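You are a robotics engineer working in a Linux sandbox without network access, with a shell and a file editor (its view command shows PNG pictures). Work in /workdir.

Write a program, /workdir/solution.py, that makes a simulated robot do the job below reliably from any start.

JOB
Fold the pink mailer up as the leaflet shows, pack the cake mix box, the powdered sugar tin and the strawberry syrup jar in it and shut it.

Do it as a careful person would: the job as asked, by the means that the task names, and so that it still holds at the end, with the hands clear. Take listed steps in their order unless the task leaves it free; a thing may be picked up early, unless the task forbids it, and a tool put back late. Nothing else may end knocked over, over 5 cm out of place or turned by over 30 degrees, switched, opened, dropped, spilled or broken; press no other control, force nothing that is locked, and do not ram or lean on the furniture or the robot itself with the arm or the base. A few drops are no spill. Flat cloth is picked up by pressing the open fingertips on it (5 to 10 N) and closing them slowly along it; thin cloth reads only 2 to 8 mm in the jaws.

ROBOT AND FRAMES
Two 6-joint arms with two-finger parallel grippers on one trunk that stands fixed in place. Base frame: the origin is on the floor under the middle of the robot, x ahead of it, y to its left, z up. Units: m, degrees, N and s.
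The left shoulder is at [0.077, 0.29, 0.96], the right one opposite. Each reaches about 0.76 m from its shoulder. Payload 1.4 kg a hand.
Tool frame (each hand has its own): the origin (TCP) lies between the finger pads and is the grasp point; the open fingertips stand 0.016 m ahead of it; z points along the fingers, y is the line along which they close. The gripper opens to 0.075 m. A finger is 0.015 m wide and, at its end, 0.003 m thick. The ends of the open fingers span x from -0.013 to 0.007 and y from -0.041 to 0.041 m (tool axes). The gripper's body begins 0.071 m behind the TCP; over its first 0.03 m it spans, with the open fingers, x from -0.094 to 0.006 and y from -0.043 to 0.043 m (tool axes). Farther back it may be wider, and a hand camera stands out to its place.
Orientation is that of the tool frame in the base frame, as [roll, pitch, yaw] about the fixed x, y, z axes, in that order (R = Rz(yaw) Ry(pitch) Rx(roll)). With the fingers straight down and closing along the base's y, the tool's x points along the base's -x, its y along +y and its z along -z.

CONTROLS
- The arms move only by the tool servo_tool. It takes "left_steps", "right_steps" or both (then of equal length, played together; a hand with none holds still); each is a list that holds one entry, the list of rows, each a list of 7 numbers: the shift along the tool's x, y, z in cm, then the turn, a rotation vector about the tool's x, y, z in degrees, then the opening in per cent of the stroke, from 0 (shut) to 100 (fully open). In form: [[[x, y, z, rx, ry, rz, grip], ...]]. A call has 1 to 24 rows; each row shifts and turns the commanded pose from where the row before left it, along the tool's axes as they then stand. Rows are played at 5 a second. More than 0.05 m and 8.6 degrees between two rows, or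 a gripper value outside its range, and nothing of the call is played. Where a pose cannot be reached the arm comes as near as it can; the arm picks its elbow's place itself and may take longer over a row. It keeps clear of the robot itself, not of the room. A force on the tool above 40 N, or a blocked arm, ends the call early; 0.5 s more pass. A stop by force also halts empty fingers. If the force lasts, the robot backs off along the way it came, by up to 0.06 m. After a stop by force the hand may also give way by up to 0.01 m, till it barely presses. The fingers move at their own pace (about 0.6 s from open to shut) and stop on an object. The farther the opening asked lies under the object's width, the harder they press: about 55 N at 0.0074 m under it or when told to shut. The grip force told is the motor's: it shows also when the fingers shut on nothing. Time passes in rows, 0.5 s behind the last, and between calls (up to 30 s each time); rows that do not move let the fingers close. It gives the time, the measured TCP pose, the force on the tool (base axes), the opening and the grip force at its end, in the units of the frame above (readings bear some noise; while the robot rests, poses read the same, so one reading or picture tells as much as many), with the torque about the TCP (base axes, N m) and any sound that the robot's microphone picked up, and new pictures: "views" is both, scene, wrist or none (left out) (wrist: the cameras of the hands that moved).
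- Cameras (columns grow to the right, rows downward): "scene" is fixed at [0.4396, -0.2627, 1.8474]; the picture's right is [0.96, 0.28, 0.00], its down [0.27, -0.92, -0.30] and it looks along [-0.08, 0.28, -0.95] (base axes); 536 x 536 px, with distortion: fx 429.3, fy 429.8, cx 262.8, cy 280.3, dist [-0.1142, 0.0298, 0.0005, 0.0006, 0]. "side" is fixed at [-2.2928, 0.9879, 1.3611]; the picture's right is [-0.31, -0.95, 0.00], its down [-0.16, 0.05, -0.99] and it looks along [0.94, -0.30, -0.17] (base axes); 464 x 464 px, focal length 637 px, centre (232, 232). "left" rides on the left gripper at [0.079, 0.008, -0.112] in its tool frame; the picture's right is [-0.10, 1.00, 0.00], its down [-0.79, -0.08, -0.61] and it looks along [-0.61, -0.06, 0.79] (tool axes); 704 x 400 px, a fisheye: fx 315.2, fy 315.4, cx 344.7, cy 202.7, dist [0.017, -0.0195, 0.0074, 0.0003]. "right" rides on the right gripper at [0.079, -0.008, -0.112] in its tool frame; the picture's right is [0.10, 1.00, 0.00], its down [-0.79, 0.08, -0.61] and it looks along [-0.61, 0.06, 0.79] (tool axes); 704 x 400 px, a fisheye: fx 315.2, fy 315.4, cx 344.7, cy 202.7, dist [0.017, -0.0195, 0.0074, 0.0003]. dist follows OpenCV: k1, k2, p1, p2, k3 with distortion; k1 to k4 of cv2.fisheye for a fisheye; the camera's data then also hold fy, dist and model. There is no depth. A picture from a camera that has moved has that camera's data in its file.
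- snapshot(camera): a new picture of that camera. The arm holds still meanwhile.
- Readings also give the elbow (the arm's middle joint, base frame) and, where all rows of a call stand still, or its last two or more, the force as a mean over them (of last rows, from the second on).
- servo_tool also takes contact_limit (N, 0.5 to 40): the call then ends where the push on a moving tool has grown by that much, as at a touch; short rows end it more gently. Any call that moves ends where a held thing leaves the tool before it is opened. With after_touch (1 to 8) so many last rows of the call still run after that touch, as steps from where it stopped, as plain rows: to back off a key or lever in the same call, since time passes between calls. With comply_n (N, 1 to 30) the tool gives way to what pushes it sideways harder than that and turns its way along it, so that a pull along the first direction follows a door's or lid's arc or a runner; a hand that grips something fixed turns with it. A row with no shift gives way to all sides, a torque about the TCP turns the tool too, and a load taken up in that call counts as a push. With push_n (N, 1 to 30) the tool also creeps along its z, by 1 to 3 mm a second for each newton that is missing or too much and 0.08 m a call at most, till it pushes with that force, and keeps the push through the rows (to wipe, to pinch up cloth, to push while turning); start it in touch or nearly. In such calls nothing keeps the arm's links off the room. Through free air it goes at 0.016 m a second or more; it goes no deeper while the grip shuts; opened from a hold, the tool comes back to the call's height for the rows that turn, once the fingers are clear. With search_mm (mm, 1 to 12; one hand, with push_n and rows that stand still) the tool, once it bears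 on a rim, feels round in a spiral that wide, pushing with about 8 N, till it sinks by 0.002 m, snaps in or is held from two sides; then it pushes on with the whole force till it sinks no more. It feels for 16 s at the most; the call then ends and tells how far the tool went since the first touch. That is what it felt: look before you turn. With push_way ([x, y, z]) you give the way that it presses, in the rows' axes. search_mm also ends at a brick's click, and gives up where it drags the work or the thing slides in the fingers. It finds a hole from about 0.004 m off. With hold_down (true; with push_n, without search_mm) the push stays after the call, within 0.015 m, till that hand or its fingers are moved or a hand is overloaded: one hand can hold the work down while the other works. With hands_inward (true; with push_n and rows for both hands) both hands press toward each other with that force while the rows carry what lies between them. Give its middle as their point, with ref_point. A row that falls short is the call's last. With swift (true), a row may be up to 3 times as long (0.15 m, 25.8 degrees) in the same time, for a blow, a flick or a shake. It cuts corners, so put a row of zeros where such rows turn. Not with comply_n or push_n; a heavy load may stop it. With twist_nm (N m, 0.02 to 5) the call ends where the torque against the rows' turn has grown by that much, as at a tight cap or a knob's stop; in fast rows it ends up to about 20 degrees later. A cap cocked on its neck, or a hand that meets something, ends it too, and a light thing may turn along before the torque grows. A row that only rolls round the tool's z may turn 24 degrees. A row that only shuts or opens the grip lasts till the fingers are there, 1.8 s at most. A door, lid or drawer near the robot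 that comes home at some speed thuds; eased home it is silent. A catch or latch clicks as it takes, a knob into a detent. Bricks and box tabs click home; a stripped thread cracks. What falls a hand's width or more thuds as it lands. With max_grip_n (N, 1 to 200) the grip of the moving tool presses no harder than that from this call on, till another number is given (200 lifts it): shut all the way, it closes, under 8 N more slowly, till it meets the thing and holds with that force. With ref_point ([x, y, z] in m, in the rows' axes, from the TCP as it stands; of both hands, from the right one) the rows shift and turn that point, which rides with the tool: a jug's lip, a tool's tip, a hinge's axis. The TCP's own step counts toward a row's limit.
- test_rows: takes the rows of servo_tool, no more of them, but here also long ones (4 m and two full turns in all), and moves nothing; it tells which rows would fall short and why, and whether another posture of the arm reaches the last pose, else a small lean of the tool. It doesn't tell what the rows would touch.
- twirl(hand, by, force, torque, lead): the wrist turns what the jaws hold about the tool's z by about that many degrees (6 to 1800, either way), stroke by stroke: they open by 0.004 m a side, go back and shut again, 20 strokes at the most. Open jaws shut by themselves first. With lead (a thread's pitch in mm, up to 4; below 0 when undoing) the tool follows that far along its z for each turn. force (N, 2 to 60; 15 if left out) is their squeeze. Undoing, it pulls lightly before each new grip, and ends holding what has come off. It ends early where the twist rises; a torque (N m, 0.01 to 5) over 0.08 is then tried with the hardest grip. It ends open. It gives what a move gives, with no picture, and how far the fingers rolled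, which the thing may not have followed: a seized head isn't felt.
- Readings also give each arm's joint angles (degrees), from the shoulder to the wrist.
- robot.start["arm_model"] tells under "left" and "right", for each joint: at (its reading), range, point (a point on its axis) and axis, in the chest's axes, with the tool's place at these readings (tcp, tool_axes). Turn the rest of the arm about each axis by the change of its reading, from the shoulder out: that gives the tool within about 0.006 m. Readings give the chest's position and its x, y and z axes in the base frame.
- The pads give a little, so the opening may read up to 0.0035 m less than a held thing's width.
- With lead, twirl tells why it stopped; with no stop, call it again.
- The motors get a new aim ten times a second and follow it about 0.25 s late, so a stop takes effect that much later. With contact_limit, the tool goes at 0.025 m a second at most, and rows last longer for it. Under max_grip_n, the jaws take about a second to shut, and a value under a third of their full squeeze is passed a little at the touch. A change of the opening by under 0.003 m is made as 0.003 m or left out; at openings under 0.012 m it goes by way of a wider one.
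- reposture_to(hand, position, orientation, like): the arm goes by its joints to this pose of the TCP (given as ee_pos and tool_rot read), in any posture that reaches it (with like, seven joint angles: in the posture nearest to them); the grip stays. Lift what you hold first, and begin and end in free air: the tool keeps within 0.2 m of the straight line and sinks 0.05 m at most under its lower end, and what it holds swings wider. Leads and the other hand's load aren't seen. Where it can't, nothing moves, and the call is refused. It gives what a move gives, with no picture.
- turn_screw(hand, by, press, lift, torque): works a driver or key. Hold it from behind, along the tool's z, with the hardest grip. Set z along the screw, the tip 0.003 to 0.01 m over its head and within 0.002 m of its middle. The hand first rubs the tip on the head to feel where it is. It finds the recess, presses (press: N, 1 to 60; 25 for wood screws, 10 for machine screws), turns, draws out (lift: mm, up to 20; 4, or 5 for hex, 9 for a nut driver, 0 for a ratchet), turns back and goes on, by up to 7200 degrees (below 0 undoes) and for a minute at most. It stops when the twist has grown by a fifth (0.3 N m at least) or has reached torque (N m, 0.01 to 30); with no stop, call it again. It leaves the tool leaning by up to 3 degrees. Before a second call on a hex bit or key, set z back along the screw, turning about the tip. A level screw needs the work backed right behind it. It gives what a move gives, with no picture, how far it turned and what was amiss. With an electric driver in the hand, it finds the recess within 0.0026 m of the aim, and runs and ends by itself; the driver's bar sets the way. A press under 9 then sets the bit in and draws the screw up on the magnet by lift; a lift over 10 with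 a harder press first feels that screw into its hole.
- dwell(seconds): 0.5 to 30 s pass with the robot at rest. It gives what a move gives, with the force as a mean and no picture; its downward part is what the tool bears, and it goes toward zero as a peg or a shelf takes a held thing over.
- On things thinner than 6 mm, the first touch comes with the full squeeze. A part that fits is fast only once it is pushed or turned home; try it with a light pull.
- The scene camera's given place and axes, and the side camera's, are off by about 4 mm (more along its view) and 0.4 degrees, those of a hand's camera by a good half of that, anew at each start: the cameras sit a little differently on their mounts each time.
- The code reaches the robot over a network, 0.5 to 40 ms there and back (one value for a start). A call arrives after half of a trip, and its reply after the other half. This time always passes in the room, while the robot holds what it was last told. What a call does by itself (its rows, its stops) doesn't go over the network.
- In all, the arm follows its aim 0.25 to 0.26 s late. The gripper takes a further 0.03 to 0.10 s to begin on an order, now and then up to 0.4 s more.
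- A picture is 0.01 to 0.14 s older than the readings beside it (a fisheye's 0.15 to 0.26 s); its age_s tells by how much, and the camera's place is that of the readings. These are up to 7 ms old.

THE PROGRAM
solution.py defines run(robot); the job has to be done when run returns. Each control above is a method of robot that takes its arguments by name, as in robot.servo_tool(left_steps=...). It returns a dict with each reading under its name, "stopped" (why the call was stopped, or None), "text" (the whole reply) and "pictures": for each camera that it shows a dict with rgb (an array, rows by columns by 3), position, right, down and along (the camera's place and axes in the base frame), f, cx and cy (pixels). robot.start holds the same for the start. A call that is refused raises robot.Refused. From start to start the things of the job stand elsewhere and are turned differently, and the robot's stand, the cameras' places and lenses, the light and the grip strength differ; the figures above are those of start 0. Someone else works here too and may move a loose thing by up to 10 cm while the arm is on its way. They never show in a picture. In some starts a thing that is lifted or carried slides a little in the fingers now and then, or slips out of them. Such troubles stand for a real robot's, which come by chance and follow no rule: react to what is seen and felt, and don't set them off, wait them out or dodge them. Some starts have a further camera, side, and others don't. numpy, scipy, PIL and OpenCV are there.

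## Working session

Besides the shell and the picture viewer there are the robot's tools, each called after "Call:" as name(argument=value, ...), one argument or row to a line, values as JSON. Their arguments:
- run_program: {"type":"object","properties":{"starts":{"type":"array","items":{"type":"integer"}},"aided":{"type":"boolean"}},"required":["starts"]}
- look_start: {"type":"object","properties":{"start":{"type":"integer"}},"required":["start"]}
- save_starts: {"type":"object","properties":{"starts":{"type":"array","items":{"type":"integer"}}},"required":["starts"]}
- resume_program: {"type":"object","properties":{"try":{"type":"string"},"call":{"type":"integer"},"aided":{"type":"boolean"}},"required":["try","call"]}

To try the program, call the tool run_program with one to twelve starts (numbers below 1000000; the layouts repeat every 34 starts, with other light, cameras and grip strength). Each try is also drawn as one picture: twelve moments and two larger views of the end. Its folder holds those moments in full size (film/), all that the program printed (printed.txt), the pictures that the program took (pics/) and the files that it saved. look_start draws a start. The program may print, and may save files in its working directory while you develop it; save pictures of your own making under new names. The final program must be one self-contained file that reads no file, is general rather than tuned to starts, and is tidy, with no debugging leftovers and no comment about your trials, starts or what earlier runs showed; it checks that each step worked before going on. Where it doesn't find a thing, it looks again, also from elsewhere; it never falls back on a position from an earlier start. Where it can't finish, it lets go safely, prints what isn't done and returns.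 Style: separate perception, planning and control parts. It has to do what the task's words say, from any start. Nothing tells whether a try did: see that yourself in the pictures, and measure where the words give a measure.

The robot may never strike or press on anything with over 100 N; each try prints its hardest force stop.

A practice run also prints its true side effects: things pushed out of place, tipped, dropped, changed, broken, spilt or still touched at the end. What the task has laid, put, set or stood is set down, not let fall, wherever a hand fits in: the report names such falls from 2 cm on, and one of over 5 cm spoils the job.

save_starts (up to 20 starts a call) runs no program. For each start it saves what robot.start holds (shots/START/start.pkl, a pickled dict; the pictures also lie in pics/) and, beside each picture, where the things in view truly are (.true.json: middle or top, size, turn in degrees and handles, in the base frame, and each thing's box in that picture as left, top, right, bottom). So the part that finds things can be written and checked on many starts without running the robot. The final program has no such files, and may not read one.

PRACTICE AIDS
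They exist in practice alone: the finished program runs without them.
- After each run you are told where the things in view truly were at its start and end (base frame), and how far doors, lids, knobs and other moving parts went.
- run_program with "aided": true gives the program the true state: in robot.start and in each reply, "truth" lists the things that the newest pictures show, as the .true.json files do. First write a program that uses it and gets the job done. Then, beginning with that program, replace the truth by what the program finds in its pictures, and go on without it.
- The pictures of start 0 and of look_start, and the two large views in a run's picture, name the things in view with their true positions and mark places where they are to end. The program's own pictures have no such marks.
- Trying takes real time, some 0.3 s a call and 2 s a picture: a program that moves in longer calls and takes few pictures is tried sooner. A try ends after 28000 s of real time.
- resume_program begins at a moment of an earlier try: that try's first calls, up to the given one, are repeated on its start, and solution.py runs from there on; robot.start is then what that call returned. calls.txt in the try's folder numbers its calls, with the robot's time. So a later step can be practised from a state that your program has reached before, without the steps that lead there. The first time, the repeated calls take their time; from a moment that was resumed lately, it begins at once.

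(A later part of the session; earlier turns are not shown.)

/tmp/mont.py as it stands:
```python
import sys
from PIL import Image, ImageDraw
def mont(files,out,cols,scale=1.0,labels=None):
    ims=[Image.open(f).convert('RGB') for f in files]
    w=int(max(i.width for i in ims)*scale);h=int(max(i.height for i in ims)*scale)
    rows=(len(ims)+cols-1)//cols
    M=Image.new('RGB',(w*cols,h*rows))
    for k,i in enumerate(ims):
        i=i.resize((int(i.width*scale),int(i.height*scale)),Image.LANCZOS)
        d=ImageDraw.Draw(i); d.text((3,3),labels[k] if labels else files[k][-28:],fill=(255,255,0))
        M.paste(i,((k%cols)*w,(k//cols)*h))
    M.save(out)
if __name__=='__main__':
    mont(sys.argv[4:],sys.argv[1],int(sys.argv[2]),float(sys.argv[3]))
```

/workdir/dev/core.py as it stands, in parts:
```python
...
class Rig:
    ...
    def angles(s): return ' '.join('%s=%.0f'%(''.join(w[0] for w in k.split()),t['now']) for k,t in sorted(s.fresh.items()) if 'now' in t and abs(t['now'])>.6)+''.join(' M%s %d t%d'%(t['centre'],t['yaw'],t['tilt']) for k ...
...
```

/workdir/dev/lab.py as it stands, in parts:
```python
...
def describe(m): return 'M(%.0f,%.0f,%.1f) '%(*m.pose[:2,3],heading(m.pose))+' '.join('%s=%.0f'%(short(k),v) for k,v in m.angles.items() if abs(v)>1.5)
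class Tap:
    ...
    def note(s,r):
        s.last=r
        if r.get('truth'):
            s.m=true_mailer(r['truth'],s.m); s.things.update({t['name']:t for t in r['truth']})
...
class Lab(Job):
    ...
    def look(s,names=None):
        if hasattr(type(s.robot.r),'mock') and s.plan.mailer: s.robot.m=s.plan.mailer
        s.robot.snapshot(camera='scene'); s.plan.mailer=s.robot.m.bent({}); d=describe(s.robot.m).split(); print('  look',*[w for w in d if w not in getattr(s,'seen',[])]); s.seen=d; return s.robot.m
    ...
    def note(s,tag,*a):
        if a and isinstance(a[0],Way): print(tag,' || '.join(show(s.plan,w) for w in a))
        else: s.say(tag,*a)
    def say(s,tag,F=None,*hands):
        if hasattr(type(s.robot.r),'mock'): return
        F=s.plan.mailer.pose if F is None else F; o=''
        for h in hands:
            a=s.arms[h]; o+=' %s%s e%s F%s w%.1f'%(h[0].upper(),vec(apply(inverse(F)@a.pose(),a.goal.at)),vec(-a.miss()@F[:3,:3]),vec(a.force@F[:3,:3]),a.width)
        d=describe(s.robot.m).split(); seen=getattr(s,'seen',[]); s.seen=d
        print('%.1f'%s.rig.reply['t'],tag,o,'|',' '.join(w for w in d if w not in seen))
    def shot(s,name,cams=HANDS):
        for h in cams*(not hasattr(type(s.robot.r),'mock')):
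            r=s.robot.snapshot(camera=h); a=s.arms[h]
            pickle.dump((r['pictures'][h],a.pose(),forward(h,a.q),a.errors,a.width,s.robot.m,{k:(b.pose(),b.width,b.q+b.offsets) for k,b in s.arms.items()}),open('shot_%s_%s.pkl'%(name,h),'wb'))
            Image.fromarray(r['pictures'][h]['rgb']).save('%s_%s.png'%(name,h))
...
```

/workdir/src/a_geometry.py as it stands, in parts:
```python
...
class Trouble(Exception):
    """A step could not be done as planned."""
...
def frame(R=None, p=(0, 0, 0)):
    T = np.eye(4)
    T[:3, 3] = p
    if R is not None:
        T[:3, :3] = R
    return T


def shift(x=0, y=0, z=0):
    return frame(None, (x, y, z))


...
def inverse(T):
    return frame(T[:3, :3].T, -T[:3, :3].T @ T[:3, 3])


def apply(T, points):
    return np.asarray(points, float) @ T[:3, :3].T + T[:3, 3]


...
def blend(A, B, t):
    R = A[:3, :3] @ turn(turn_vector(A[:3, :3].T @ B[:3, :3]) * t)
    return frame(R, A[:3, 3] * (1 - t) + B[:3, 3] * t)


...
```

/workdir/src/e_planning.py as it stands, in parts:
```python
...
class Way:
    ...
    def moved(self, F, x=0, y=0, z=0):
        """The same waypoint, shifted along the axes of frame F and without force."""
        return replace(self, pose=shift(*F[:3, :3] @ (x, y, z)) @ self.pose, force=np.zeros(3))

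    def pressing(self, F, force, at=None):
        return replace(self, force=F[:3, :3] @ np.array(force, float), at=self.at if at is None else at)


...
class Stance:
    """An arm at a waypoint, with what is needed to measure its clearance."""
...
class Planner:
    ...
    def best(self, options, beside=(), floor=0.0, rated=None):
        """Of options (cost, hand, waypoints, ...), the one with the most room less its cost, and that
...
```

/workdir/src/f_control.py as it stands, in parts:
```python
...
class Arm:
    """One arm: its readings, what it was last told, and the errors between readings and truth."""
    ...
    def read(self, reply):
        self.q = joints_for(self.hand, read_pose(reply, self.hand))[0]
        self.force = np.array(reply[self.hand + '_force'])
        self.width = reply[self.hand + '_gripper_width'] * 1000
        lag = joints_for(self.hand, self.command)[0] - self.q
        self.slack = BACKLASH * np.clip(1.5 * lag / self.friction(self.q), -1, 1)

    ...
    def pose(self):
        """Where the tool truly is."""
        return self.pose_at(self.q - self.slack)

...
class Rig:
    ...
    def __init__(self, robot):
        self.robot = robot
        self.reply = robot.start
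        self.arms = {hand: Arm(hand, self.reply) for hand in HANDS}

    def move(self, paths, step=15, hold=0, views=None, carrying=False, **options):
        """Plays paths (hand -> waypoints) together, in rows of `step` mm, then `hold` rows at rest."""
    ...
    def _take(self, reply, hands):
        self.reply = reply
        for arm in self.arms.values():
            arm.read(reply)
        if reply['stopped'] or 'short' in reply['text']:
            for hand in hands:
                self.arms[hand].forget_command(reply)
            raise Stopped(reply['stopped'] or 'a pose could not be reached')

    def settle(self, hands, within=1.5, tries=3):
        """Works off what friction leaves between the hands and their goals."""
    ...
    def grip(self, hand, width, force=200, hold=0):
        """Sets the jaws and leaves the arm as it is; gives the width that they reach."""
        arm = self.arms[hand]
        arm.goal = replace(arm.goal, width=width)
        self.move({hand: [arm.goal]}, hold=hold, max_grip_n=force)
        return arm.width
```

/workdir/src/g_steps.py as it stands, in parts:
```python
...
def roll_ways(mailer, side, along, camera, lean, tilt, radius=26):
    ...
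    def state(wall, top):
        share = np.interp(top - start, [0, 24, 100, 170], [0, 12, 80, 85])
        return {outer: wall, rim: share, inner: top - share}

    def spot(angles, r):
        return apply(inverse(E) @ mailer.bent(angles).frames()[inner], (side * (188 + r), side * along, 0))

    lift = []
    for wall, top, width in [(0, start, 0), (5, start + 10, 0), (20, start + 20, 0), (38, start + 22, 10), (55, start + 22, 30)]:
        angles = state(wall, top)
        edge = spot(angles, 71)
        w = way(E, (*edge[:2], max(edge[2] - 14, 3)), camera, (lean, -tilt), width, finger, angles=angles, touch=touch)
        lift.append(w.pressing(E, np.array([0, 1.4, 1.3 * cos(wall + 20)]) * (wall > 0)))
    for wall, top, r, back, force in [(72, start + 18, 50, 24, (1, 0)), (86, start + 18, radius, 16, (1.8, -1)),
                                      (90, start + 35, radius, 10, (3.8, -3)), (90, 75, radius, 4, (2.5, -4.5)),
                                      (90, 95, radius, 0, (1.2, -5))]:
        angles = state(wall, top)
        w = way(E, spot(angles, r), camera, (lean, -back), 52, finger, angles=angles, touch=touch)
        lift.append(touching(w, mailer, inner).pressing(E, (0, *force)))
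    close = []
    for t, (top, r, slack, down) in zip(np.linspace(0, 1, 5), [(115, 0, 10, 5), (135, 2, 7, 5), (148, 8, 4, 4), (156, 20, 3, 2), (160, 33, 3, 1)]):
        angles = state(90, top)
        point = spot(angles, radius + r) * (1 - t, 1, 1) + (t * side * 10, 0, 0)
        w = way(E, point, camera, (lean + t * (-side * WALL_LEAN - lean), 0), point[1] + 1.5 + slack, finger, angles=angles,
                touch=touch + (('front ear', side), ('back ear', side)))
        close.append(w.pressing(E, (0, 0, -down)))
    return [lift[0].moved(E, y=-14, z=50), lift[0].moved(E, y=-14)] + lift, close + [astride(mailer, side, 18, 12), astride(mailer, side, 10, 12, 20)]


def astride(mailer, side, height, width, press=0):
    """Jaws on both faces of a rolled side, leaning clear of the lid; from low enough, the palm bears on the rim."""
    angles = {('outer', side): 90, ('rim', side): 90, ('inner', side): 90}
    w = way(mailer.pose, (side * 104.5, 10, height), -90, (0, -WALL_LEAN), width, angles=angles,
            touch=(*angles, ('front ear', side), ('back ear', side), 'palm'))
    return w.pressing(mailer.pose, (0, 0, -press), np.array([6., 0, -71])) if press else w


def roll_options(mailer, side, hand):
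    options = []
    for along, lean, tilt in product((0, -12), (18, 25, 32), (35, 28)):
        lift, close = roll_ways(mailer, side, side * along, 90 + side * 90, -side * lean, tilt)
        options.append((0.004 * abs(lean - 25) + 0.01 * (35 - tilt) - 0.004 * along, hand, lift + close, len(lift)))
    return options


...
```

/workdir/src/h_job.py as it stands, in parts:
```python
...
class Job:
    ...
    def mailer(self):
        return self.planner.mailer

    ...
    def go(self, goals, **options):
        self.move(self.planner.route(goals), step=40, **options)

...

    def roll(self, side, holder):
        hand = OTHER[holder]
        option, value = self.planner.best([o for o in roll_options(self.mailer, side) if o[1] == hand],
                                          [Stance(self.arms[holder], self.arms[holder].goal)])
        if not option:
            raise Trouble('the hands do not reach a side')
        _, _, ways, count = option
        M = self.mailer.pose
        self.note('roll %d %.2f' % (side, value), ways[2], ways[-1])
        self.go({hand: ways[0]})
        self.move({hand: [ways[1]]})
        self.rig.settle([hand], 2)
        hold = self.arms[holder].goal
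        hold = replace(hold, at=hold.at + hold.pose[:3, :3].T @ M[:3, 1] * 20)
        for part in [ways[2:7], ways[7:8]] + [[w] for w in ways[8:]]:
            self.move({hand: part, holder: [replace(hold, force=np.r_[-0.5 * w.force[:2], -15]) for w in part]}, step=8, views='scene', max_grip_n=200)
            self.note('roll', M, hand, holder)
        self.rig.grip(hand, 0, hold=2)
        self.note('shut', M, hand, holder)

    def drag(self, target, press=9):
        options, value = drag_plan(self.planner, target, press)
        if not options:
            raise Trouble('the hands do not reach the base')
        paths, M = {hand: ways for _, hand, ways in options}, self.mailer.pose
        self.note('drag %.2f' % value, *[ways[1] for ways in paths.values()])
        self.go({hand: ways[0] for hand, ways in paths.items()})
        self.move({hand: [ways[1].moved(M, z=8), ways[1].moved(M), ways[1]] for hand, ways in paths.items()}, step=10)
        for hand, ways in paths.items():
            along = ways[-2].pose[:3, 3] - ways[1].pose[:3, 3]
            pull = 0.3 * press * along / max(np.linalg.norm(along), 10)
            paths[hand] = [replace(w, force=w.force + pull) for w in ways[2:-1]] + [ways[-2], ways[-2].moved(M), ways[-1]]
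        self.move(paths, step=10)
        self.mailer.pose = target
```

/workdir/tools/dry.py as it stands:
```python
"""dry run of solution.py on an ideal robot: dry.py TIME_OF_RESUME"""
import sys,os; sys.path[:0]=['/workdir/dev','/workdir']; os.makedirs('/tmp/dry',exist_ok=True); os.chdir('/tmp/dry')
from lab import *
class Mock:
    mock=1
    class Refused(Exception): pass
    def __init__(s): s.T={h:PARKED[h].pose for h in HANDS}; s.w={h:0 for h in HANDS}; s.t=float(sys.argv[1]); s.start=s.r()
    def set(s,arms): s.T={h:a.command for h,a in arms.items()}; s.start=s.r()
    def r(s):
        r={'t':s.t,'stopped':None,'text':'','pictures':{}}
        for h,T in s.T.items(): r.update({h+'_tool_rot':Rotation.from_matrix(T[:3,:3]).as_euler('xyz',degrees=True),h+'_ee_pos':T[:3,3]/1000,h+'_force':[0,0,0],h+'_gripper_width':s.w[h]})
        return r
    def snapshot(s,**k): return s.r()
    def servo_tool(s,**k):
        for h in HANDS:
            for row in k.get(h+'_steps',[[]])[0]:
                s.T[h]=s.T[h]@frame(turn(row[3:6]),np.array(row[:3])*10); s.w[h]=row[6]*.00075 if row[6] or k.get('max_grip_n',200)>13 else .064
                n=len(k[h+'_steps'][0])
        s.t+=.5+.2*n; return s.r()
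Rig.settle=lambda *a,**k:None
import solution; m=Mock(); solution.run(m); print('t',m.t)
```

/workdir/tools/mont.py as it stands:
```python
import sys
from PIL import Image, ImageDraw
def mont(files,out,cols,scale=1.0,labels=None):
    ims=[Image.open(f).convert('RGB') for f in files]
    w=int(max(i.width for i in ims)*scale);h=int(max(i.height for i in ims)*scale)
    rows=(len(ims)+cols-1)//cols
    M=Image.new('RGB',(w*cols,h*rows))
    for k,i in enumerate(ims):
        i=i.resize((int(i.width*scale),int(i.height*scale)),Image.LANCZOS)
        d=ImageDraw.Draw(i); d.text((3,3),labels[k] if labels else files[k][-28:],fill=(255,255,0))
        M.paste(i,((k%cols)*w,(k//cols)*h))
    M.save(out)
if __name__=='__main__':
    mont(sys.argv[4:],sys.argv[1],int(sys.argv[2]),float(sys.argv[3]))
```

View /workdir/v/leaf.png

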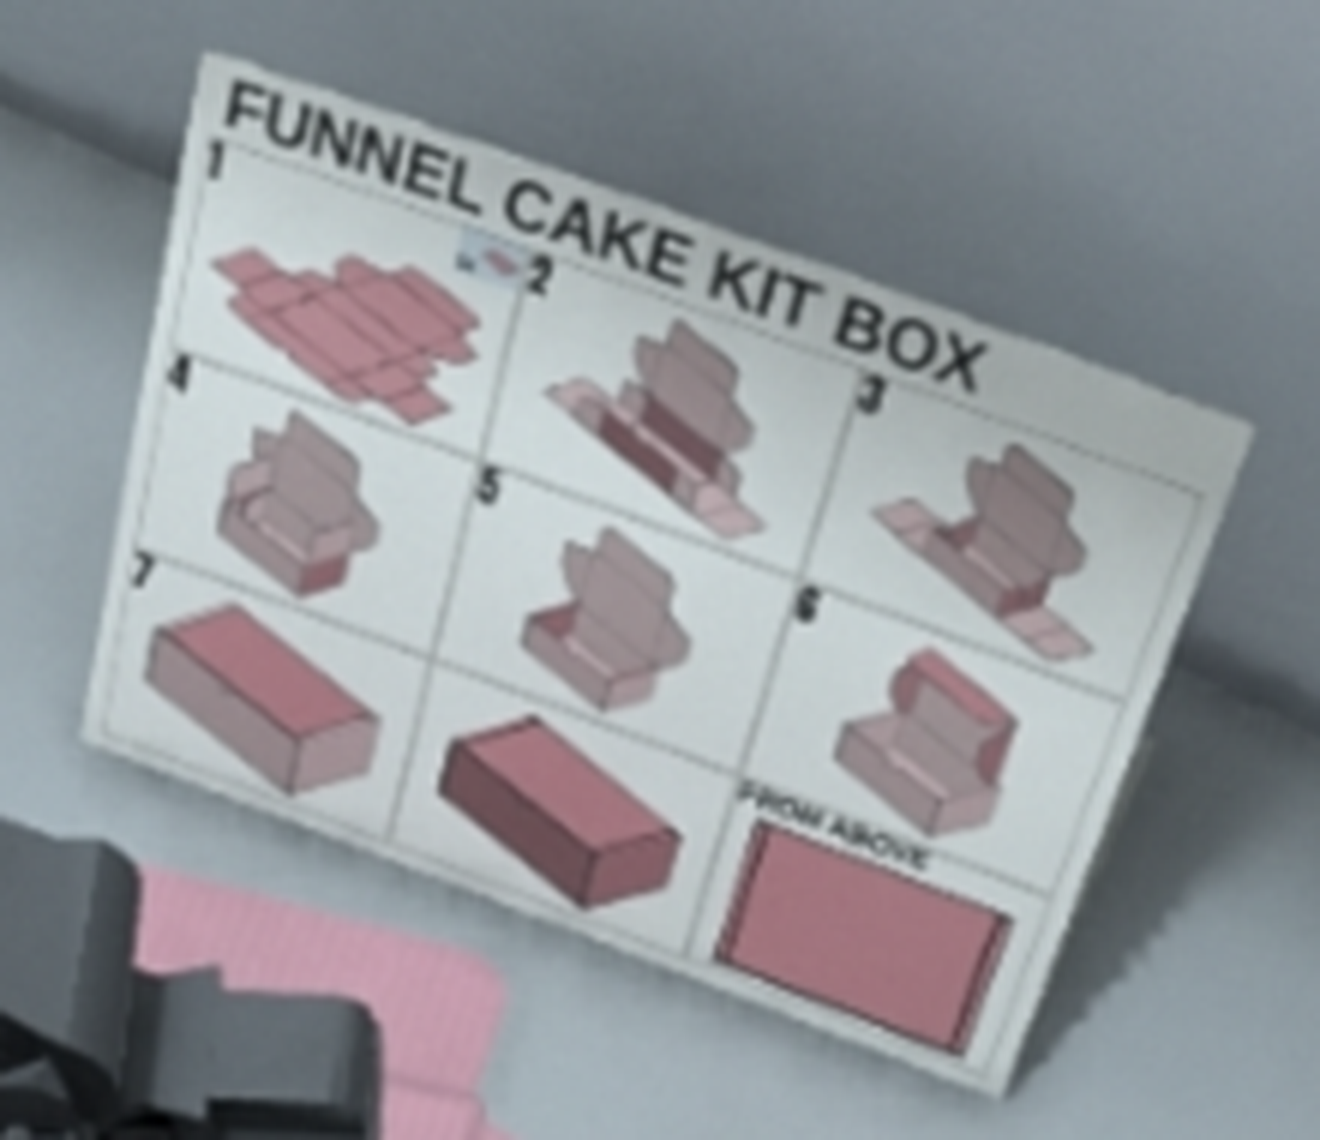

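View /workdir/runs/045_start16/pics/282_scene.png

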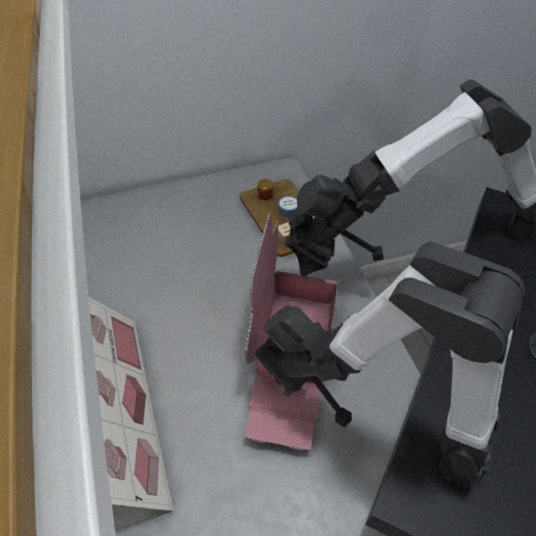

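View /workdir/runs/045_start16/d_right.png

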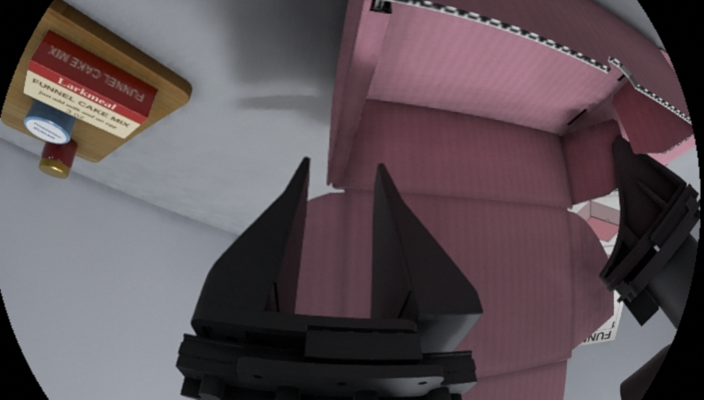

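```bash
cd /workdir; python3 - <<'E'
import re
p='src/h_job.py'; s=open(p).read()
a=s.index('    def roll(self'); b=s.index('    def drag(')
s=s[:a]+'''    def roll(self, side, holder, press=14):
        """Rolls a side over its ears while the other hand holds the mailer down."""
        hand, keeper = OTHER[holder], self.arms[holder]
        option, value = self.planner.best(roll_options(self.mailer, side, hand), [Stance(keeper, keeper.goal)], floor=-0.5)
        if not option:
            raise Trouble('the hands do not reach a side')
        _, _, ways, count = option
        M = self.mailer.pose
        self.note('roll %d %.2f' % (side, value), ways[2], ways[-1])
        self.go({hand: ways[0]})
        self.move({hand: [ways[1]]})
        self.rig.settle([hand], 2)
        hold = replace(keeper.goal, at=apply(inverse(keeper.goal.pose) @ M, (-side * 85, 20, 0)))
        for part in (ways[2:7], ways[7:count], ways[count:count + 3], ways[count + 3:-2]):
            self.move({hand: part, holder: [replace(hold, force=np.r_[-0.5 * w.force[:2], -press]) for w in part]},
                      step=8, views='scene', max_grip_n=200)
            self.note('roll', M, hand, holder)
        self.move({hand: [replace(ways[-3].moved(M, z=ways[-2].pose[2, 3] - ways[-3].pose[2, 3]), width=ways[-3].width), ways[-2]],
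                   holder: [hold.pressing(M, (0, 0, -8))]}, step=4, hold=3, views='scene')
        self.note('closed', M, hand, holder)
        return self.seat(hand, side)

    def seat(self, hand, side):
        """Presses a rolled side down and squeezes it till both of its tabs click into their slots."""
        arm, clicks = self.arms[hand], self.rig.clicks
        off = apply(inverse(self.mailer.pose) @ arm.pose(), tip())[0] - side * 104.5
        self.mailer.pose = M = self.mailer.pose @ shift(off)
        for press in (20, 27):
            self.move({hand: [astride(self.mailer, side, 13, 12, 3), astride(self.mailer, side, 10, 12, press)]}, step=4, hold=1, views='scene')
            self.note('pressed', M, hand)
            self.rig.grip(hand, 0, 35, hold=3)
            self.note('squeezed', M, hand)
            self.rig.grip(hand, 13, hold=3)
            self.look()
            if self.rig.clicks - clicks >= 2:
                break
        self.move({hand: [astride(self.mailer, side, 12, 13)]})
        self.mailer.angles.update(astride(self.mailer, side, 12, 13).angles)
        return self.rig.clicks - clicks >= 2

    def let_go(self, hand, width=30, height=60):
        """Takes the force off, opens the jaws and draws them back along the fingers."""
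        arm = self.arms[hand]
        self.move({hand: [Way(arm.pose(), arm.goal.width)]})
        self.rig.grip(hand, width)
        self.move({hand: [arm.goal.moved(arm.goal.pose, z=-height)]})

    def carry(self, hand, target):
        """Slides the mailer, which the hand holds by a wall, to the target pose."""
        arm = self.arms[hand]
        grasp = inverse(self.mailer.pose) @ arm.pose()
        self.move({hand: [Way(blend(self.mailer.pose, target, t) @ shift(z=1) @ grasp) for t in np.linspace(0, 1, 5)] + [Way(target @ grasp)]}, step=12)
        self.mailer.pose = arm.pose() @ inverse(grasp)

'''+s[b:]
open(p,'w').write(s)
p='src/f_control.py'; s=open(p).read()
s=s.replace("""        self.arms = {hand: Arm(hand, self.reply) for hand in HANDS}
""","""        self.arms = {hand: Arm(hand, self.reply) for hand in HANDS}
        self.clicks = 0
""")
s=s.replace("""        self.reply = reply
        for arm""","""        self.reply = reply
        self.clicks += sum(line.count('click') for line in reply['text'].splitlines() if line.startswith('heard'))
        for arm""")
open(p,'w').write(s)
p='src/g_steps.py'; s=open(p).read()
s=s.replace("touch=touch + (('front ear', side), ('back ear', side)))","touch=touch + (('front ear', side), ('back ear', side), 'palm'))")
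open(p,'w').write(s)
E
cat > solution.py <<'E'
import sys; sys.path.insert(0,'/workdir/dev')
from lab import *
@guarded
def run(robot):
    j=Lab(robot,'040')
    print(j.roll(1,'left')); j.look()
    j.move({'right':[astride(j.mailer,1,25,13)]}); j.rig.grip('right',0,hold=1); j.let_go('left'); j.look()
    j.go({'left':PARKED['left']}); j.carry('right',frame(rz(-88),(405,110,740))); print(describe(j.mailer)[:20]); j.look()
    print(j.roll(-1,'right')); j.look()
    j.move({'left':[astride(j.mailer,-1,25,20),astride(j.mailer,-1,100,30)]}); j.look(); j.shot('a')
E
python3 tools/dry.py 328.3
```

```text
resume 328.3 /st_328.3.pkl
  look M(413,122,-76.2) fr=86 l.frea=87 ba=86 r.frea=92 l.baea=66 r.baea=90 l.in=20 r.in=13
roll 1 0.74 [257   0   3] cam-98 lean[ 35 -25] || [104 -46  77] cam-90 lean[  0 -34]
  look
  look
False
  look r.ou=90 r.ri=90 r.in=90
  look
M(403,110,-88.6) fr=
  look M(403,110,-88.6)
roll -1 0.73 [-255    0   10] cam-82 lean[-35 -25] || [-104  -46   77] cam-90 lean[  0 -34]
  look
  look
False
  look l.ou=90 l.ri=90 l.in=90
  look
t 399.7000000000002
```

Call:
resume_program(
  try="040_start16",
  call=179,
  aided=true,
)

```text
start 16: the program ran to its end; ended at 403 s after 49 calls; force stops 0; side effects: kit box right side is still touched; kit box right inner is still touched; picture: runs/046_start16/film.png
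truly, at the start (base frame, m): pink mailer middle [0.349, 0.125, 0.741], turned -63.0 degrees; cake mix box middle [0.541, -0.138, 0.766], turned 56.0 degrees; pink mailer inside top [0.353, 0.127, 0.743], turned -63.0 degrees; powdered sugar tin middle [0.604, -0.204, 0.766], turned 41.0 degrees; strawberry syrup jar middle [0.688, -0.231, 0.773], turned 53.0 degrees; pink mailer front wall middle [0.258, 0.078, 0.741], turned to 0.0 degrees (shut 90.0, open 0.0); pink mailer left outer wall middle [0.283, 0.254, 0.741], turned to 0.0 degrees (shut 90.0, open 0.0); pink mailer left front ear middle [0.197, 0.199, 0.741], turned to -0.0 degrees (shut 90.0, open 0.0); pink mailer back wall middle [0.441, 0.172, 0.741], turned to -0.0 degrees (shut 90.0, open 0.0); pink mailer right front ear middle [0.321, -0.042, 0.741], turned to -0.0 degrees (shut 90.0, open 0.0); pink mailer right outer wall middle [0.416, -0.004, 0.741], turned to 0.0 degrees (shut 90.0, open 0.0); pink mailer left wall top middle [0.265, 0.289, 0.741], turned to 0.0 degrees (shut 90.0, open 0.0); pink mailer left back ear middle [0.378, 0.292, 0.741], turned to 0.0 degrees (shut 90.0, open 0.0); pink mailer right wall top middle [0.434, -0.039, 0.741], turned to 0.0 degrees (shut 90.0, open 0.0); pink mailer right back ear middle [0.502, 0.052, 0.741], turned to 0.0 degrees (shut 90.0, open 0.0); pink mailer left inner wall middle [0.247, 0.324, 0.741], turned to 0.0 degrees (shut 90.0, open 0.0)
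truly, at the end (base frame, m): pink mailer middle [0.403, 0.107, 0.741], turned -88.0 degrees; cake mix box middle [0.554, -0.152, 0.766], turned 55.0 degrees; pink mailer inside top [0.407, 0.107, 0.743], turned -88.0 degrees; powdered sugar tin middle [0.616, -0.219, 0.766], turned 40.0 degrees; strawberry syrup jar middle [0.7, -0.246, 0.773], turned 52.0 degrees; pink mailer right inner wall middle [0.406, 0.005, 0.778], turned to 88.7 degrees (shut 90.0, open 0.0); pink mailer right outer wall middle [0.406, -0.001, 0.778], turned to 89.9 degrees (shut 90.0, open 0.0); pink mailer right wall top middle [0.406, 0.002, 0.814], turned to 91.8 degrees (shut 90.0, open 0.0); pink mailer right front ear middle [0.371, 0.001, 0.776], turned to 89.6 degrees (shut 90.0, open 0.0); pink mailer right back ear middle [0.445, 0.003, 0.779], turned to 89.6 degrees (shut 90.0, open 0.0); pink mailer left front ear middle [0.363, 0.212, 0.776], turned to 87.3 degrees (shut 90.0, open 0.0); pink mailer left lid wing middle [0.475, 0.234, 0.88], turned to 0.1 degrees (shut 90.0, open 0.0); pink mailer left back ear middle [0.44, 0.225, 0.779], turned to 67.7 degrees (shut 90.0, open 0.0); pink mailer left outer wall middle [0.398, 0.252, 0.742], turned to 0.1 degrees (shut 90.0, open 0.0); pink mailer front wall middle [0.337, 0.105, 0.778], turned to 91.0 degrees (shut 90.0, open 0.0); pink mailer back wall middle [0.472, 0.109, 0.778], turned to 86.1 degrees (shut 90.0, open 0.0)
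truly, parts that move: pink mailer front wall turns from 90 (shut) to 0 (open) degrees: 0 at the start, 0 to 91.1 on the way, 91 at the end; pink mailer left outer wall turns from 90 (shut) to 0 (open) degrees: 0 at the start, -0.1 to 0.9 on the way, 0.1 at the end; pink mailer left front ear turns from 90 (shut) to 0 (open) degrees: -0 at the start, -0 to 89.9 on the way, 87.3 at the end; pink mailer back wall turns from 90 (shut) to 0 (open) degrees: -0 at the start, -0 to 87 on the way, 86.1 at the end; pink mailer right front ear turns from 90 (shut) to 0 (open) degrees: -0 at the start, -0 to 91.8 on the way, 89.6 at the end; pink mailer right outer wall turns from 90 (shut) to 0 (open) degrees: 0 at the start, -0.2 to 90.4 on the way, 89.9 at the end; pink mailer left wall top turns from 90 (shut) to 0 (open) degrees: 0 at the start, -1.3 to 0 on the way, -1.3 at the end; pink mailer left back ear turns from 90 (shut) to 0 (open) degrees: 0 at the start, 0 to 68.1 on the way, 67.7 at the end
```

```bash
/workdir/tools/log
```

```text
resume 328.3 /st_328.3.pkl
  look M(413,122,-76.2) fr=86 l.frea=87 ba=86 r.frea=92 l.baea=66 r.baea=90 l.in=20 r.in=13
roll 1 0.74 [257   0   3] cam-98 lean[ 35 -25] || [104 -46  77] cam-90 lean[  0 -34]
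339.2 roll  R(151,2,131) e(-3,2,6) F(1,1,0) w29.6 L(-86,20,-1) e(-1,0,-1) F(0,-1,9) w2.0 | M(413,122,-76.1) r.ou=53 l.baea=65 r.ri=11 r.in=29
342.8 roll  R(70,-1,76) e(-6,-1,-3) F(1,-1,2) w52.4 L(-87,19,-1) e(-2,-1,-1) F(3,0,8) w2.0 | M(412,122,-76.2) r.ou=90 l.baea=64 r.ri=62 r.baea=92 r.in=33
344.5 roll  R(75,-1,49) e(-7,-6,1) F(-1,0,5) w32.0 L(-87,19,-1) e(-2,-1,-1) F(1,0,8) w2.0 | fr=87 r.frea=90 r.ou=89 r.ri=98 r.baea=90 r.in=43
345.9 roll  R(75,7,23) e(-5,-3,3) F(-1,-1,4) w31.2 L(-87,19,-1) e(-2,-1,-1) F(0,0,10) w2.0 | M(413,122,-75.9) r.in=60
!! 348.0 stopped in row 7 (right hand): the held thing left the tool; the commanded pose is now the measured one []
   forces at stop (-2,-1,4) (1,0,0)
349.0 closed  R(100,13,22) e(-4,3,4) F(-2,1,1) w12.8 L(-89,22,-1) e(-4,2,-1) F(0,0,8) w2.0 | M(416,124,-74.4) r.ou=90 l.baea=63 r.ri=69 r.in=110
351.3 pressed  R(104,-48,78) e(-1,-2,1) F(1,-2,21) w13.2 | 
    352.9 heard: click, click
352.9 squeezed  R(104,-48,76) e(0,-2,-1) F(2,-2,20) w8.8 | r.ri=86 r.in=94
  look r.ri=91 r.in=89
True
  look M(418,123,-73.3) l.baea=62
  look M(417,123,-73.4) l.baea=68
M(401,111,-86.9) fr=
  look M(403,109,-87.0) fr=88 ba=87
roll -1 0.81 [-255    0   10] cam-82 lean[-35 -25] || [-104  -46   77] cam-90 lean[  0 -34]
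377.2 roll  L(-138,-2,128) e(7,-2,4) F(-1,0,-1) w30.0 R(86,14,-3) e(1,-6,-3) F(-3,1,11) w8.4 | M(404,108,-87.8) r.ri=92
380.8 roll  L(-74,-16,68) e(3,-16,-12) F(-1,-1,0) w51.6 R(86,14,-3) e(1,-6,-3) F(0,1,9) w8.4 | M(404,108,-87.6)
382.4 roll  L(-87,-18,34) e(-5,-23,-13) F(0,-1,1) w31.2 R(88,14,-3) e(3,-6,-3) F(-2,1,9) w8.4 | l.in=22
383.7 roll  L(-82,-1,15) e(-2,-11,-6) F(0,1,1) w31.2 R(88,14,-3) e(3,-6,-3) F(-3,2,9) w8.4 | 
385.9 closed  L(-103,7,17) e(1,-3,-1) F(2,2,-1) w12.0 R(87,16,-1) e(2,-4,-1) F(-1,2,4) w8.4 | M(403,108,-87.6)
388.0 pressed  L(-106,-49,75) e(-2,-3,-2) F(-1,0,24) w12.4 | M(403,107,-87.9) fr=91 l.frea=86 l.baea=65
389.8 squeezed  L(-108,-49,75) e(-3,-3,-2) F(-3,0,22) w2.4 | l.frea=84 l.baea=68
  look
394.9 pressed  L(-104,-52,74) e(0,-7,-3) F(-1,-2,26) w13.6 | l.frea=85
396.7 squeezed  L(-104,-51,73) e(0,-7,-4) F(0,-5,26) w2.4 | l.frea=89
  look M(403,107,-88.2) l.frea=90
False
  look
  look l.frea=87 ba=86
```

```bash
cd /workdir; awk '$2>352 && $2<382' runs/046_start16/calls.txt | tr '\n' ';' | sed 's/ s servo_tool//g'; ls runs/046_start16/film runs/046_start16/pics | tr '\n' ' '
```

```text
191 352.9;192 354.4;193 354.4 s snapshot;194 356.5;195 356.6 s snapshot;196 357.3;197 358.4;198 359.6;199 360.5;200 361.9;201 361.9 s snapshot;202 364.1;203 365.6;204 365.7 s snapshot;205 368.3;206 369.6;207 370.4;208 371.1;209 371.9;210 377.2;211 380.8;runs/046_start16/film: 00_327s.png 01_328s.png 02_345s.png 03_348s.png 04_351s.png 05_357s.png 06_377s.png 07_382s.png 08_386s.png 09_391s.png 10_401s.png 11_403s.png  runs/046_start16/pics: 224_scene.json 224_scene.png 225_scene.json 225_scene.png 229_scene.json 229_scene.png 230_scene.json 230_scene.png 231_scene.json 231_scene.png 232_scene.json 232_scene.png 233_scene.json 233_scene.png 234_scene.json 234_scene.png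 235_scene.json 235_scene.png 238_scene.json 238_scene.png 240_scene.json 240_scene.png 246_scene.json 246_scene.png 249_scene.json 249_scene.png 255_scene.json 255_scene.png 256_scene.json 256_scene.png 257_scene.json 257_scene.png 258_scene.json 258_scene.png 259_scene.json 259_scene.png 260_scene.json 260_scene.png 263_scene.json 263_scene.png 264_scene.json 264_scene.png 267_scene.json 267_scene.png 269_scene.json 269_scene.png 271_scene.json 271_scene.png 272_left.json 272_left.png 273_right.json 273_right.png 
```

```bash
cd /workdir; cat > solution.py <<'E'
import sys; sys.path.insert(0,'/workdir/dev')
from lab import *
@guarded
def run(robot):
    j=Lab(robot,'046'); h='left'; M=j.mailer.pose
    k=j.arms['right']; o,v=j.planner.best(roll_options(j.mailer,-1,h),[Stance(k,k.goal)],floor=-.5); ways=o[2]
    j.say('at',M,h); j.shot('a',[h])
    for i,w in enumerate(ways[2:7]):
        j.move({h:[w]},step=8,views='scene'); j.say('w%d'%i,M,h); j.shot('b%d'%i,[h])
E
```

```text
(no output)
```

Call:
resume_program(
  try="046_start16",
  call=209,
  aided=true,
)

```text
start 16: the program ran to its end; ended at 381 s after 12 calls; force stops 0; side effects: kit box right side is still touched; kit box right inner is still touched; picture: runs/047_start16/film.png
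truly, at the start (base frame, m): pink mailer middle [0.349, 0.125, 0.741], turned -63.0 degrees; cake mix box middle [0.541, -0.138, 0.766], turned 56.0 degrees; pink mailer inside top [0.353, 0.127, 0.743], turned -63.0 degrees; powdered sugar tin middle [0.604, -0.204, 0.766], turned 41.0 degrees; strawberry syrup jar middle [0.688, -0.231, 0.773], turned 53.0 degrees; pink mailer front wall middle [0.258, 0.078, 0.741], turned to 0.0 degrees (shut 90.0, open 0.0); pink mailer left outer wall middle [0.283, 0.254, 0.741], turned to 0.0 degrees (shut 90.0, open 0.0); pink mailer left front ear middle [0.197, 0.199, 0.741], turned to -0.0 degrees (shut 90.0, open 0.0); pink mailer back wall middle [0.441, 0.172, 0.741], turned to -0.0 degrees (shut 90.0, open 0.0); pink mailer right front ear middle [0.321, -0.042, 0.741], turned to -0.0 degrees (shut 90.0, open 0.0); pink mailer right outer wall middle [0.416, -0.004, 0.741], turned to 0.0 degrees (shut 90.0, open 0.0); pink mailer left wall top middle [0.265, 0.289, 0.741], turned to 0.0 degrees (shut 90.0, open 0.0); pink mailer left back ear middle [0.378, 0.292, 0.741], turned to 0.0 degrees (shut 90.0, open 0.0); pink mailer right wall top middle [0.434, -0.039, 0.741], turned to 0.0 degrees (shut 90.0, open 0.0); pink mailer right back ear middle [0.502, 0.052, 0.741], turned to 0.0 degrees (shut 90.0, open 0.0); pink mailer left inner wall middle [0.247, 0.324, 0.741], turned to 0.0 degrees (shut 90.0, open 0.0)
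truly, at the end (base frame, m): pink mailer middle [0.404, 0.107, 0.742], turned -88.0 degrees; cake mix box middle [0.554, -0.152, 0.766], turned 55.0 degrees; pink mailer inside top [0.408, 0.107, 0.743], turned -88.0 degrees; powdered sugar tin middle [0.616, -0.219, 0.766], turned 40.0 degrees; strawberry syrup jar middle [0.7, -0.246, 0.773], turned 52.0 degrees; pink mailer right inner wall middle [0.407, 0.005, 0.778], turned to 88.8 degrees (shut 90.0, open 0.0); pink mailer right outer wall middle [0.407, -0.002, 0.778], turned to 89.7 degrees (shut 90.0, open 0.0); pink mailer right wall top middle [0.407, 0.002, 0.814], turned to 91.6 degrees (shut 90.0, open 0.0); pink mailer right front ear middle [0.37, 0.0, 0.778], turned to 89.6 degrees (shut 90.0, open 0.0); pink mailer right back ear middle [0.446, 0.003, 0.779], turned to 89.6 degrees (shut 90.0, open 0.0); pink mailer left lid wing middle [0.475, 0.234, 0.88], turned to 0.1 degrees (shut 90.0, open 0.0); pink mailer left front ear middle [0.363, 0.212, 0.778], turned to 87.1 degrees (shut 90.0, open 0.0); pink mailer left back ear middle [0.441, 0.224, 0.778], turned to 68.2 degrees (shut 90.0, open 0.0); pink mailer front wall middle [0.336, 0.104, 0.778], turned to 88.0 degrees (shut 90.0, open 0.0); pink mailer right lid wing middle [0.483, -0.015, 0.88], turned to 0.1 degrees (shut 90.0, open 0.0); pink mailer back wall middle [0.472, 0.109, 0.778], turned to 86.5 degrees (shut 90.0, open 0.0)
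truly, parts that move: pink mailer front wall turns from 90 (shut) to 0 (open) degrees: 0 at the start, 0 to 88 on the way, 88 at the end; pink mailer left outer wall turns from 90 (shut) to 0 (open) degrees: 0 at the start, 0 to 13.5 on the way, 13.5 at the end; pink mailer left front ear turns from 90 (shut) to 0 (open) degrees: -0 at the start, -0 to 87.1 on the way, 87.1 at the end; pink mailer back wall turns from 90 (shut) to 0 (open) degrees: -0 at the start, -0 to 87 on the way, 86.5 at the end; pink mailer right front ear turns from 90 (shut) to 0 (open) degrees: -0 at the start, -0 to 91.8 on the way, 89.6 at the end; pink mailer right outer wall turns from 90 (shut) to 0 (open) degrees: 0 at the start, -0.2 to 90.4 on the way, 89.7 at the end; pink mailer left wall top turns from 90 (shut) to 0 (open) degrees: 0 at the start, -1.5 to 9.1 on the way, -1.5 at the end; pink mailer left back ear turns from 90 (shut) to 0 (open) degrees: 0 at the start, 0 to 68.2 on the way, 68.2 at the end
```

```bash
/workdir/tools/log; cd /workdir/runs/047*; python3 /workdir/tools/mont.py /workdir/v/m.png 2 0.8 a_left.png b0_left.png b1_left.png b2_left.png
```

```text
resume 371.9 /st_371.9.pkl
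  look M(404,108,-87.9) fr=88 l.frea=87 ba=87 r.frea=90 r.ou=90 l.baea=68 r.ri=91 r.baea=90 l.in=20 r.in=89
371.9 at  L(-271,-4,11) e(0,1,1) F(1,-1,1) w0.0 | 
373.6 w0  L(-252,-4,7) e(4,-4,-3) F(-2,0,-2) w0.0 | M(404,108,-87.8)
375.2 w1  L(-243,-1,35) e(4,-1,0) F(-2,1,0) w0.0 | M(404,107,-87.9) l.ou=4 l.ri=3 l.in=26
377.4 w2  L(-216,0,78) e(4,0,1) F(-2,1,-2) w0.0 | l.ou=14 l.ri=9 r.ri=92 l.in=39
379.5 w3  L(-182,-2,108) e(2,-2,1) F(-1,2,-1) w9.2 | M(404,107,-88.4) l.in=22
381.3 w4  L(-139,-4,126) e(7,-4,2) F(-2,2,0) w29.6 | M(404,107,-88.3) ba=86
```

View /workdir/v/m.png

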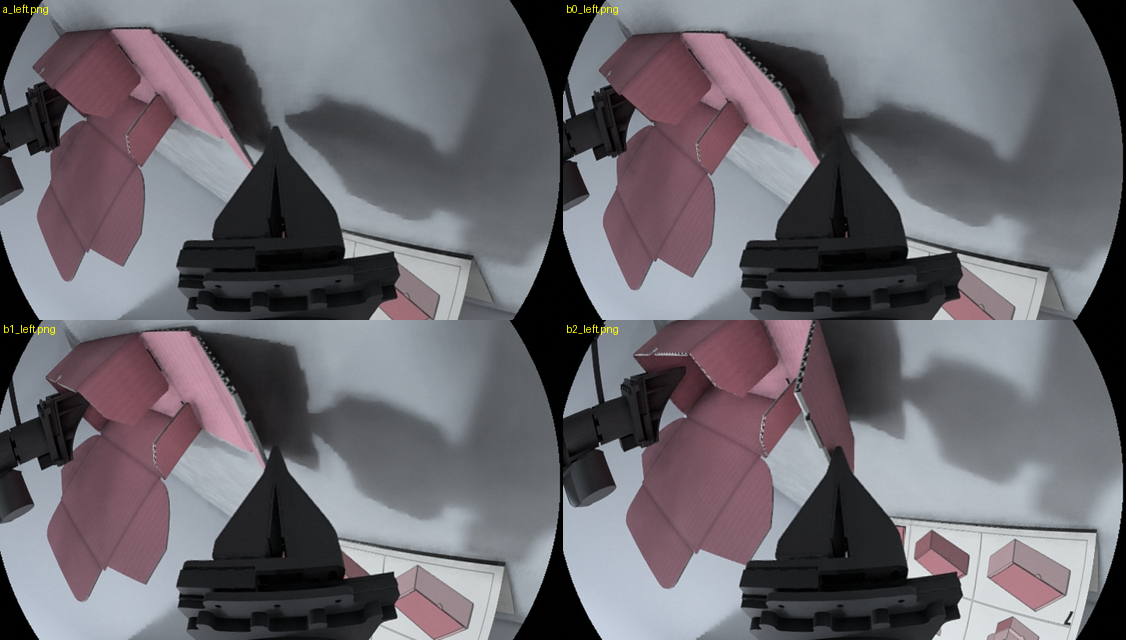

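```bash
cd /workdir; python3 - <<'E'
p='src/g_steps.py'; s=open(p).read()
a=s.index("    for wall, top, width in [(0, start, 0)"); b=s.index("    for wall, top, r, back, force in")
s=s[:a]+'''    for wall, top, overlap, width in [(0, 0, 20, 0), (5, 14, 20, 0), (15, 27, 24, 0), (35, 27, 28, 10), (55, 26, 30, 30)]:
        angles = state(wall, start + top)
        edge, slope = spot(angles, 71), max(wall + start + top, 90 - tilt)
        overlap = min(overlap, (edge[2] - 6) / sin(slope))
        point = edge + overlap * np.array([0, cos(slope), -sin(slope)]) - (4 - width / 10) * np.array([0, sin(slope), cos(slope)])
        w = way(E, point, camera, (lean, -tilt), width, finger, angles=angles, touch=touch)
        lift.append(w.pressing(E, np.array([0, 1.4, 1.3 * cos(wall + 20)]) * (wall > 0)))
'''+s[b:]
s=s.replace("[(72, start + 18, 50, 24, (1, 0))","[(72, start + 21, 38, 24, (1.3, 0))")
s=s.replace("return [lift[0].moved(E, y=-14, z=50), lift[0].moved(E, y=-14)] + lift","return [lift[0].moved(E, y=-50, z=50), lift[0].moved(E, y=-16)] + lift")
open(p,'w').write(s)
E
cat > solution.py <<'E'
import sys; sys.path.insert(0,'/workdir/dev')
from lab import *
@guarded
def run(robot):
    j=Lab(robot,'046')
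    print(j.roll(-1,'right')); j.look()
    j.move({'left':[astride(j.mailer,-1,25,20),astride(j.mailer,-1,100,30)]}); j.look(); j.shot('a')
E
python3 tools/dry.py 365.6
```

```text
resume 365.6 /st_365.6.pkl
  look M(403,109,-87.0) fr=88 l.frea=87 ba=87 r.frea=90 r.ou=90 l.baea=68 r.ri=91 r.baea=90 l.in=20 r.in=89
roll -1 0.81 [-247    0    6] cam-82 lean[-35 -25] || [-104  -46   77] cam-90 lean[  0 -34]
  look
  look
False
  look l.ou=90 l.ri=90 l.in=90
  look
t 397.3000000000001
```

Call:
resume_program(
  try="046_start16",
  call=203,
  aided=true,
)

```text
start 16: the program ran to its end; ended at 401 s after 24 calls; force stops 0; side effects: kit box right side is still touched; kit box right inner is still touched; picture: runs/048_start16/film.png
truly, at the start (base frame, m): pink mailer middle [0.349, 0.125, 0.741], turned -63.0 degrees; cake mix box middle [0.541, -0.138, 0.766], turned 56.0 degrees; pink mailer inside top [0.353, 0.127, 0.743], turned -63.0 degrees; powdered sugar tin middle [0.604, -0.204, 0.766], turned 41.0 degrees; strawberry syrup jar middle [0.688, -0.231, 0.773], turned 53.0 degrees; pink mailer front wall middle [0.258, 0.078, 0.741], turned to 0.0 degrees (shut 90.0, open 0.0); pink mailer left outer wall middle [0.283, 0.254, 0.741], turned to 0.0 degrees (shut 90.0, open 0.0); pink mailer left front ear middle [0.197, 0.199, 0.741], turned to -0.0 degrees (shut 90.0, open 0.0); pink mailer back wall middle [0.441, 0.172, 0.741], turned to -0.0 degrees (shut 90.0, open 0.0); pink mailer right front ear middle [0.321, -0.042, 0.741], turned to -0.0 degrees (shut 90.0, open 0.0); pink mailer right outer wall middle [0.416, -0.004, 0.741], turned to 0.0 degrees (shut 90.0, open 0.0); pink mailer left wall top middle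 [0.265, 0.289, 0.741], turned to 0.0 degrees (shut 90.0, open 0.0); pink mailer left back ear middle [0.378, 0.292, 0.741], turned to 0.0 degrees (shut 90.0, open 0.0); pink mailer right wall top middle [0.434, -0.039, 0.741], turned to 0.0 degrees (shut 90.0, open 0.0); pink mailer right back ear middle [0.502, 0.052, 0.741], turned to 0.0 degrees (shut 90.0, open 0.0); pink mailer left inner wall middle [0.247, 0.324, 0.741], turned to 0.0 degrees (shut 90.0, open 0.0)
truly, at the end (base frame, m): pink mailer middle [0.403, 0.107, 0.741], turned -88.0 degrees; cake mix box middle [0.554, -0.152, 0.766], turned 55.0 degrees; pink mailer inside top [0.407, 0.107, 0.743], turned -88.0 degrees; powdered sugar tin middle [0.616, -0.219, 0.766], turned 40.0 degrees; strawberry syrup jar middle [0.7, -0.246, 0.773], turned 52.0 degrees; pink mailer right inner wall middle [0.406, 0.005, 0.778], turned to 88.7 degrees (shut 90.0, open 0.0); pink mailer right outer wall middle [0.406, -0.001, 0.778], turned to 89.8 degrees (shut 90.0, open 0.0); pink mailer right wall top middle [0.406, 0.002, 0.814], turned to 91.8 degrees (shut 90.0, open 0.0); pink mailer right front ear middle [0.37, 0.001, 0.776], turned to 89.6 degrees (shut 90.0, open 0.0); pink mailer right back ear middle [0.445, 0.003, 0.779], turned to 89.6 degrees (shut 90.0, open 0.0); pink mailer left lid wing middle [0.476, 0.234, 0.88], turned to 0.1 degrees (shut 90.0, open 0.0); pink mailer left front ear middle [0.364, 0.212, 0.776], turned to 87.3 degrees (shut 90.0, open 0.0); pink mailer left back ear middle [0.441, 0.225, 0.779], turned to 67.7 degrees (shut 90.0, open 0.0); pink mailer left outer wall middle [0.399, 0.252, 0.742], turned to 0.0 degrees (shut 90.0, open 0.0); pink mailer front wall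 middle [0.337, 0.105, 0.778], turned to 91.0 degrees (shut 90.0, open 0.0); pink mailer back wall middle [0.472, 0.109, 0.778], turned to 85.7 degrees (shut 90.0, open 0.0)
truly, parts that move: pink mailer front wall turns from 90 (shut) to 0 (open) degrees: 0 at the start, 0 to 91.1 on the way, 91 at the end; pink mailer left outer wall turns from 90 (shut) to 0 (open) degrees: 0 at the start, 0 to 14.8 on the way, 0 at the end; pink mailer left front ear turns from 90 (shut) to 0 (open) degrees: -0 at the start, -0 to 88.5 on the way, 87.3 at the end; pink mailer back wall turns from 90 (shut) to 0 (open) degrees: -0 at the start, -0 to 87 on the way, 85.7 at the end; pink mailer right front ear turns from 90 (shut) to 0 (open) degrees: -0 at the start, -0 to 91.8 on the way, 89.6 at the end; pink mailer right outer wall turns from 90 (shut) to 0 (open) degrees: 0 at the start, -0.2 to 90.4 on the way, 89.8 at the end; pink mailer left wall top turns from 90 (shut) to 0 (open) degrees: 0 at the start, -0.1 to 14.8 on the way, 1.6 at the end; pink mailer left back ear turns from 90 (shut) to 0 (open) degrees: 0 at the start, 0 to 68.3 on the way, 67.7 at the end
```

```bash
/workdir/tools/log
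```

```text
resume 365.6 /st_365.6.pkl
  look M(403,109,-87.0) fr=88 l.frea=87 ba=87 r.frea=90 r.ou=90 l.baea=68 r.ri=91 r.baea=90 l.in=20 r.in=89
roll -1 0.81 [-247    0    6] cam-82 lean[-35 -25] || [-104  -46   77] cam-90 lean[  0 -34]
376.3 roll  L(-146,-2,110) e(1,-2,1) F(-4,1,0) w30.0 R(86,14,-3) e(1,-6,-3) F(0,2,8) w8.4 | M(404,108,-87.9) l.ou=15 l.ri=15 r.ri=92 l.in=71
379.9 roll  L(-74,-17,68) e(3,-17,-12) F(0,-2,0) w52.4 R(87,14,-3) e(2,-6,-3) F(-2,1,9) w8.4 | M(404,107,-87.9) l.ri=2
381.4 roll  L(-89,-16,35) e(-7,-21,-13) F(-1,1,1) w31.2 R(86,13,-3) e(1,-7,-3) F(-2,3,10) w8.4 | l.in=41
382.8 roll  L(-83,0,14) e(-3,-10,-6) F(-1,1,1) w31.2 R(86,13,-3) e(1,-7,-3) F(-3,3,9) w8.4 | 
384.9 closed  L(-104,7,19) e(1,-3,1) F(1,1,0) w11.6 R(86,16,-1) e(1,-4,-1) F(-2,2,4) w8.4 | 
387.1 pressed  L(-108,-51,75) e(-3,-5,-2) F(0,-1,22) w11.6 | M(404,107,-88.2) fr=90
388.6 squeezed  L(-108,-50,75) e(-4,-4,-2) F(-1,-1,22) w2.4 | M(403,107,-88.1) fr=91 l.frea=85 l.in=40
  look
393.8 pressed  L(-105,-53,72) e(-1,-9,-5) F(-1,-3,28) w12.4 | M(403,107,-88.4) l.frea=84
395.3 squeezed  L(-105,-53,72) e(-1,-8,-5) F(-1,-5,27) w2.4 | l.frea=88
  look
False
  look
  look l.frea=87 ba=86
```

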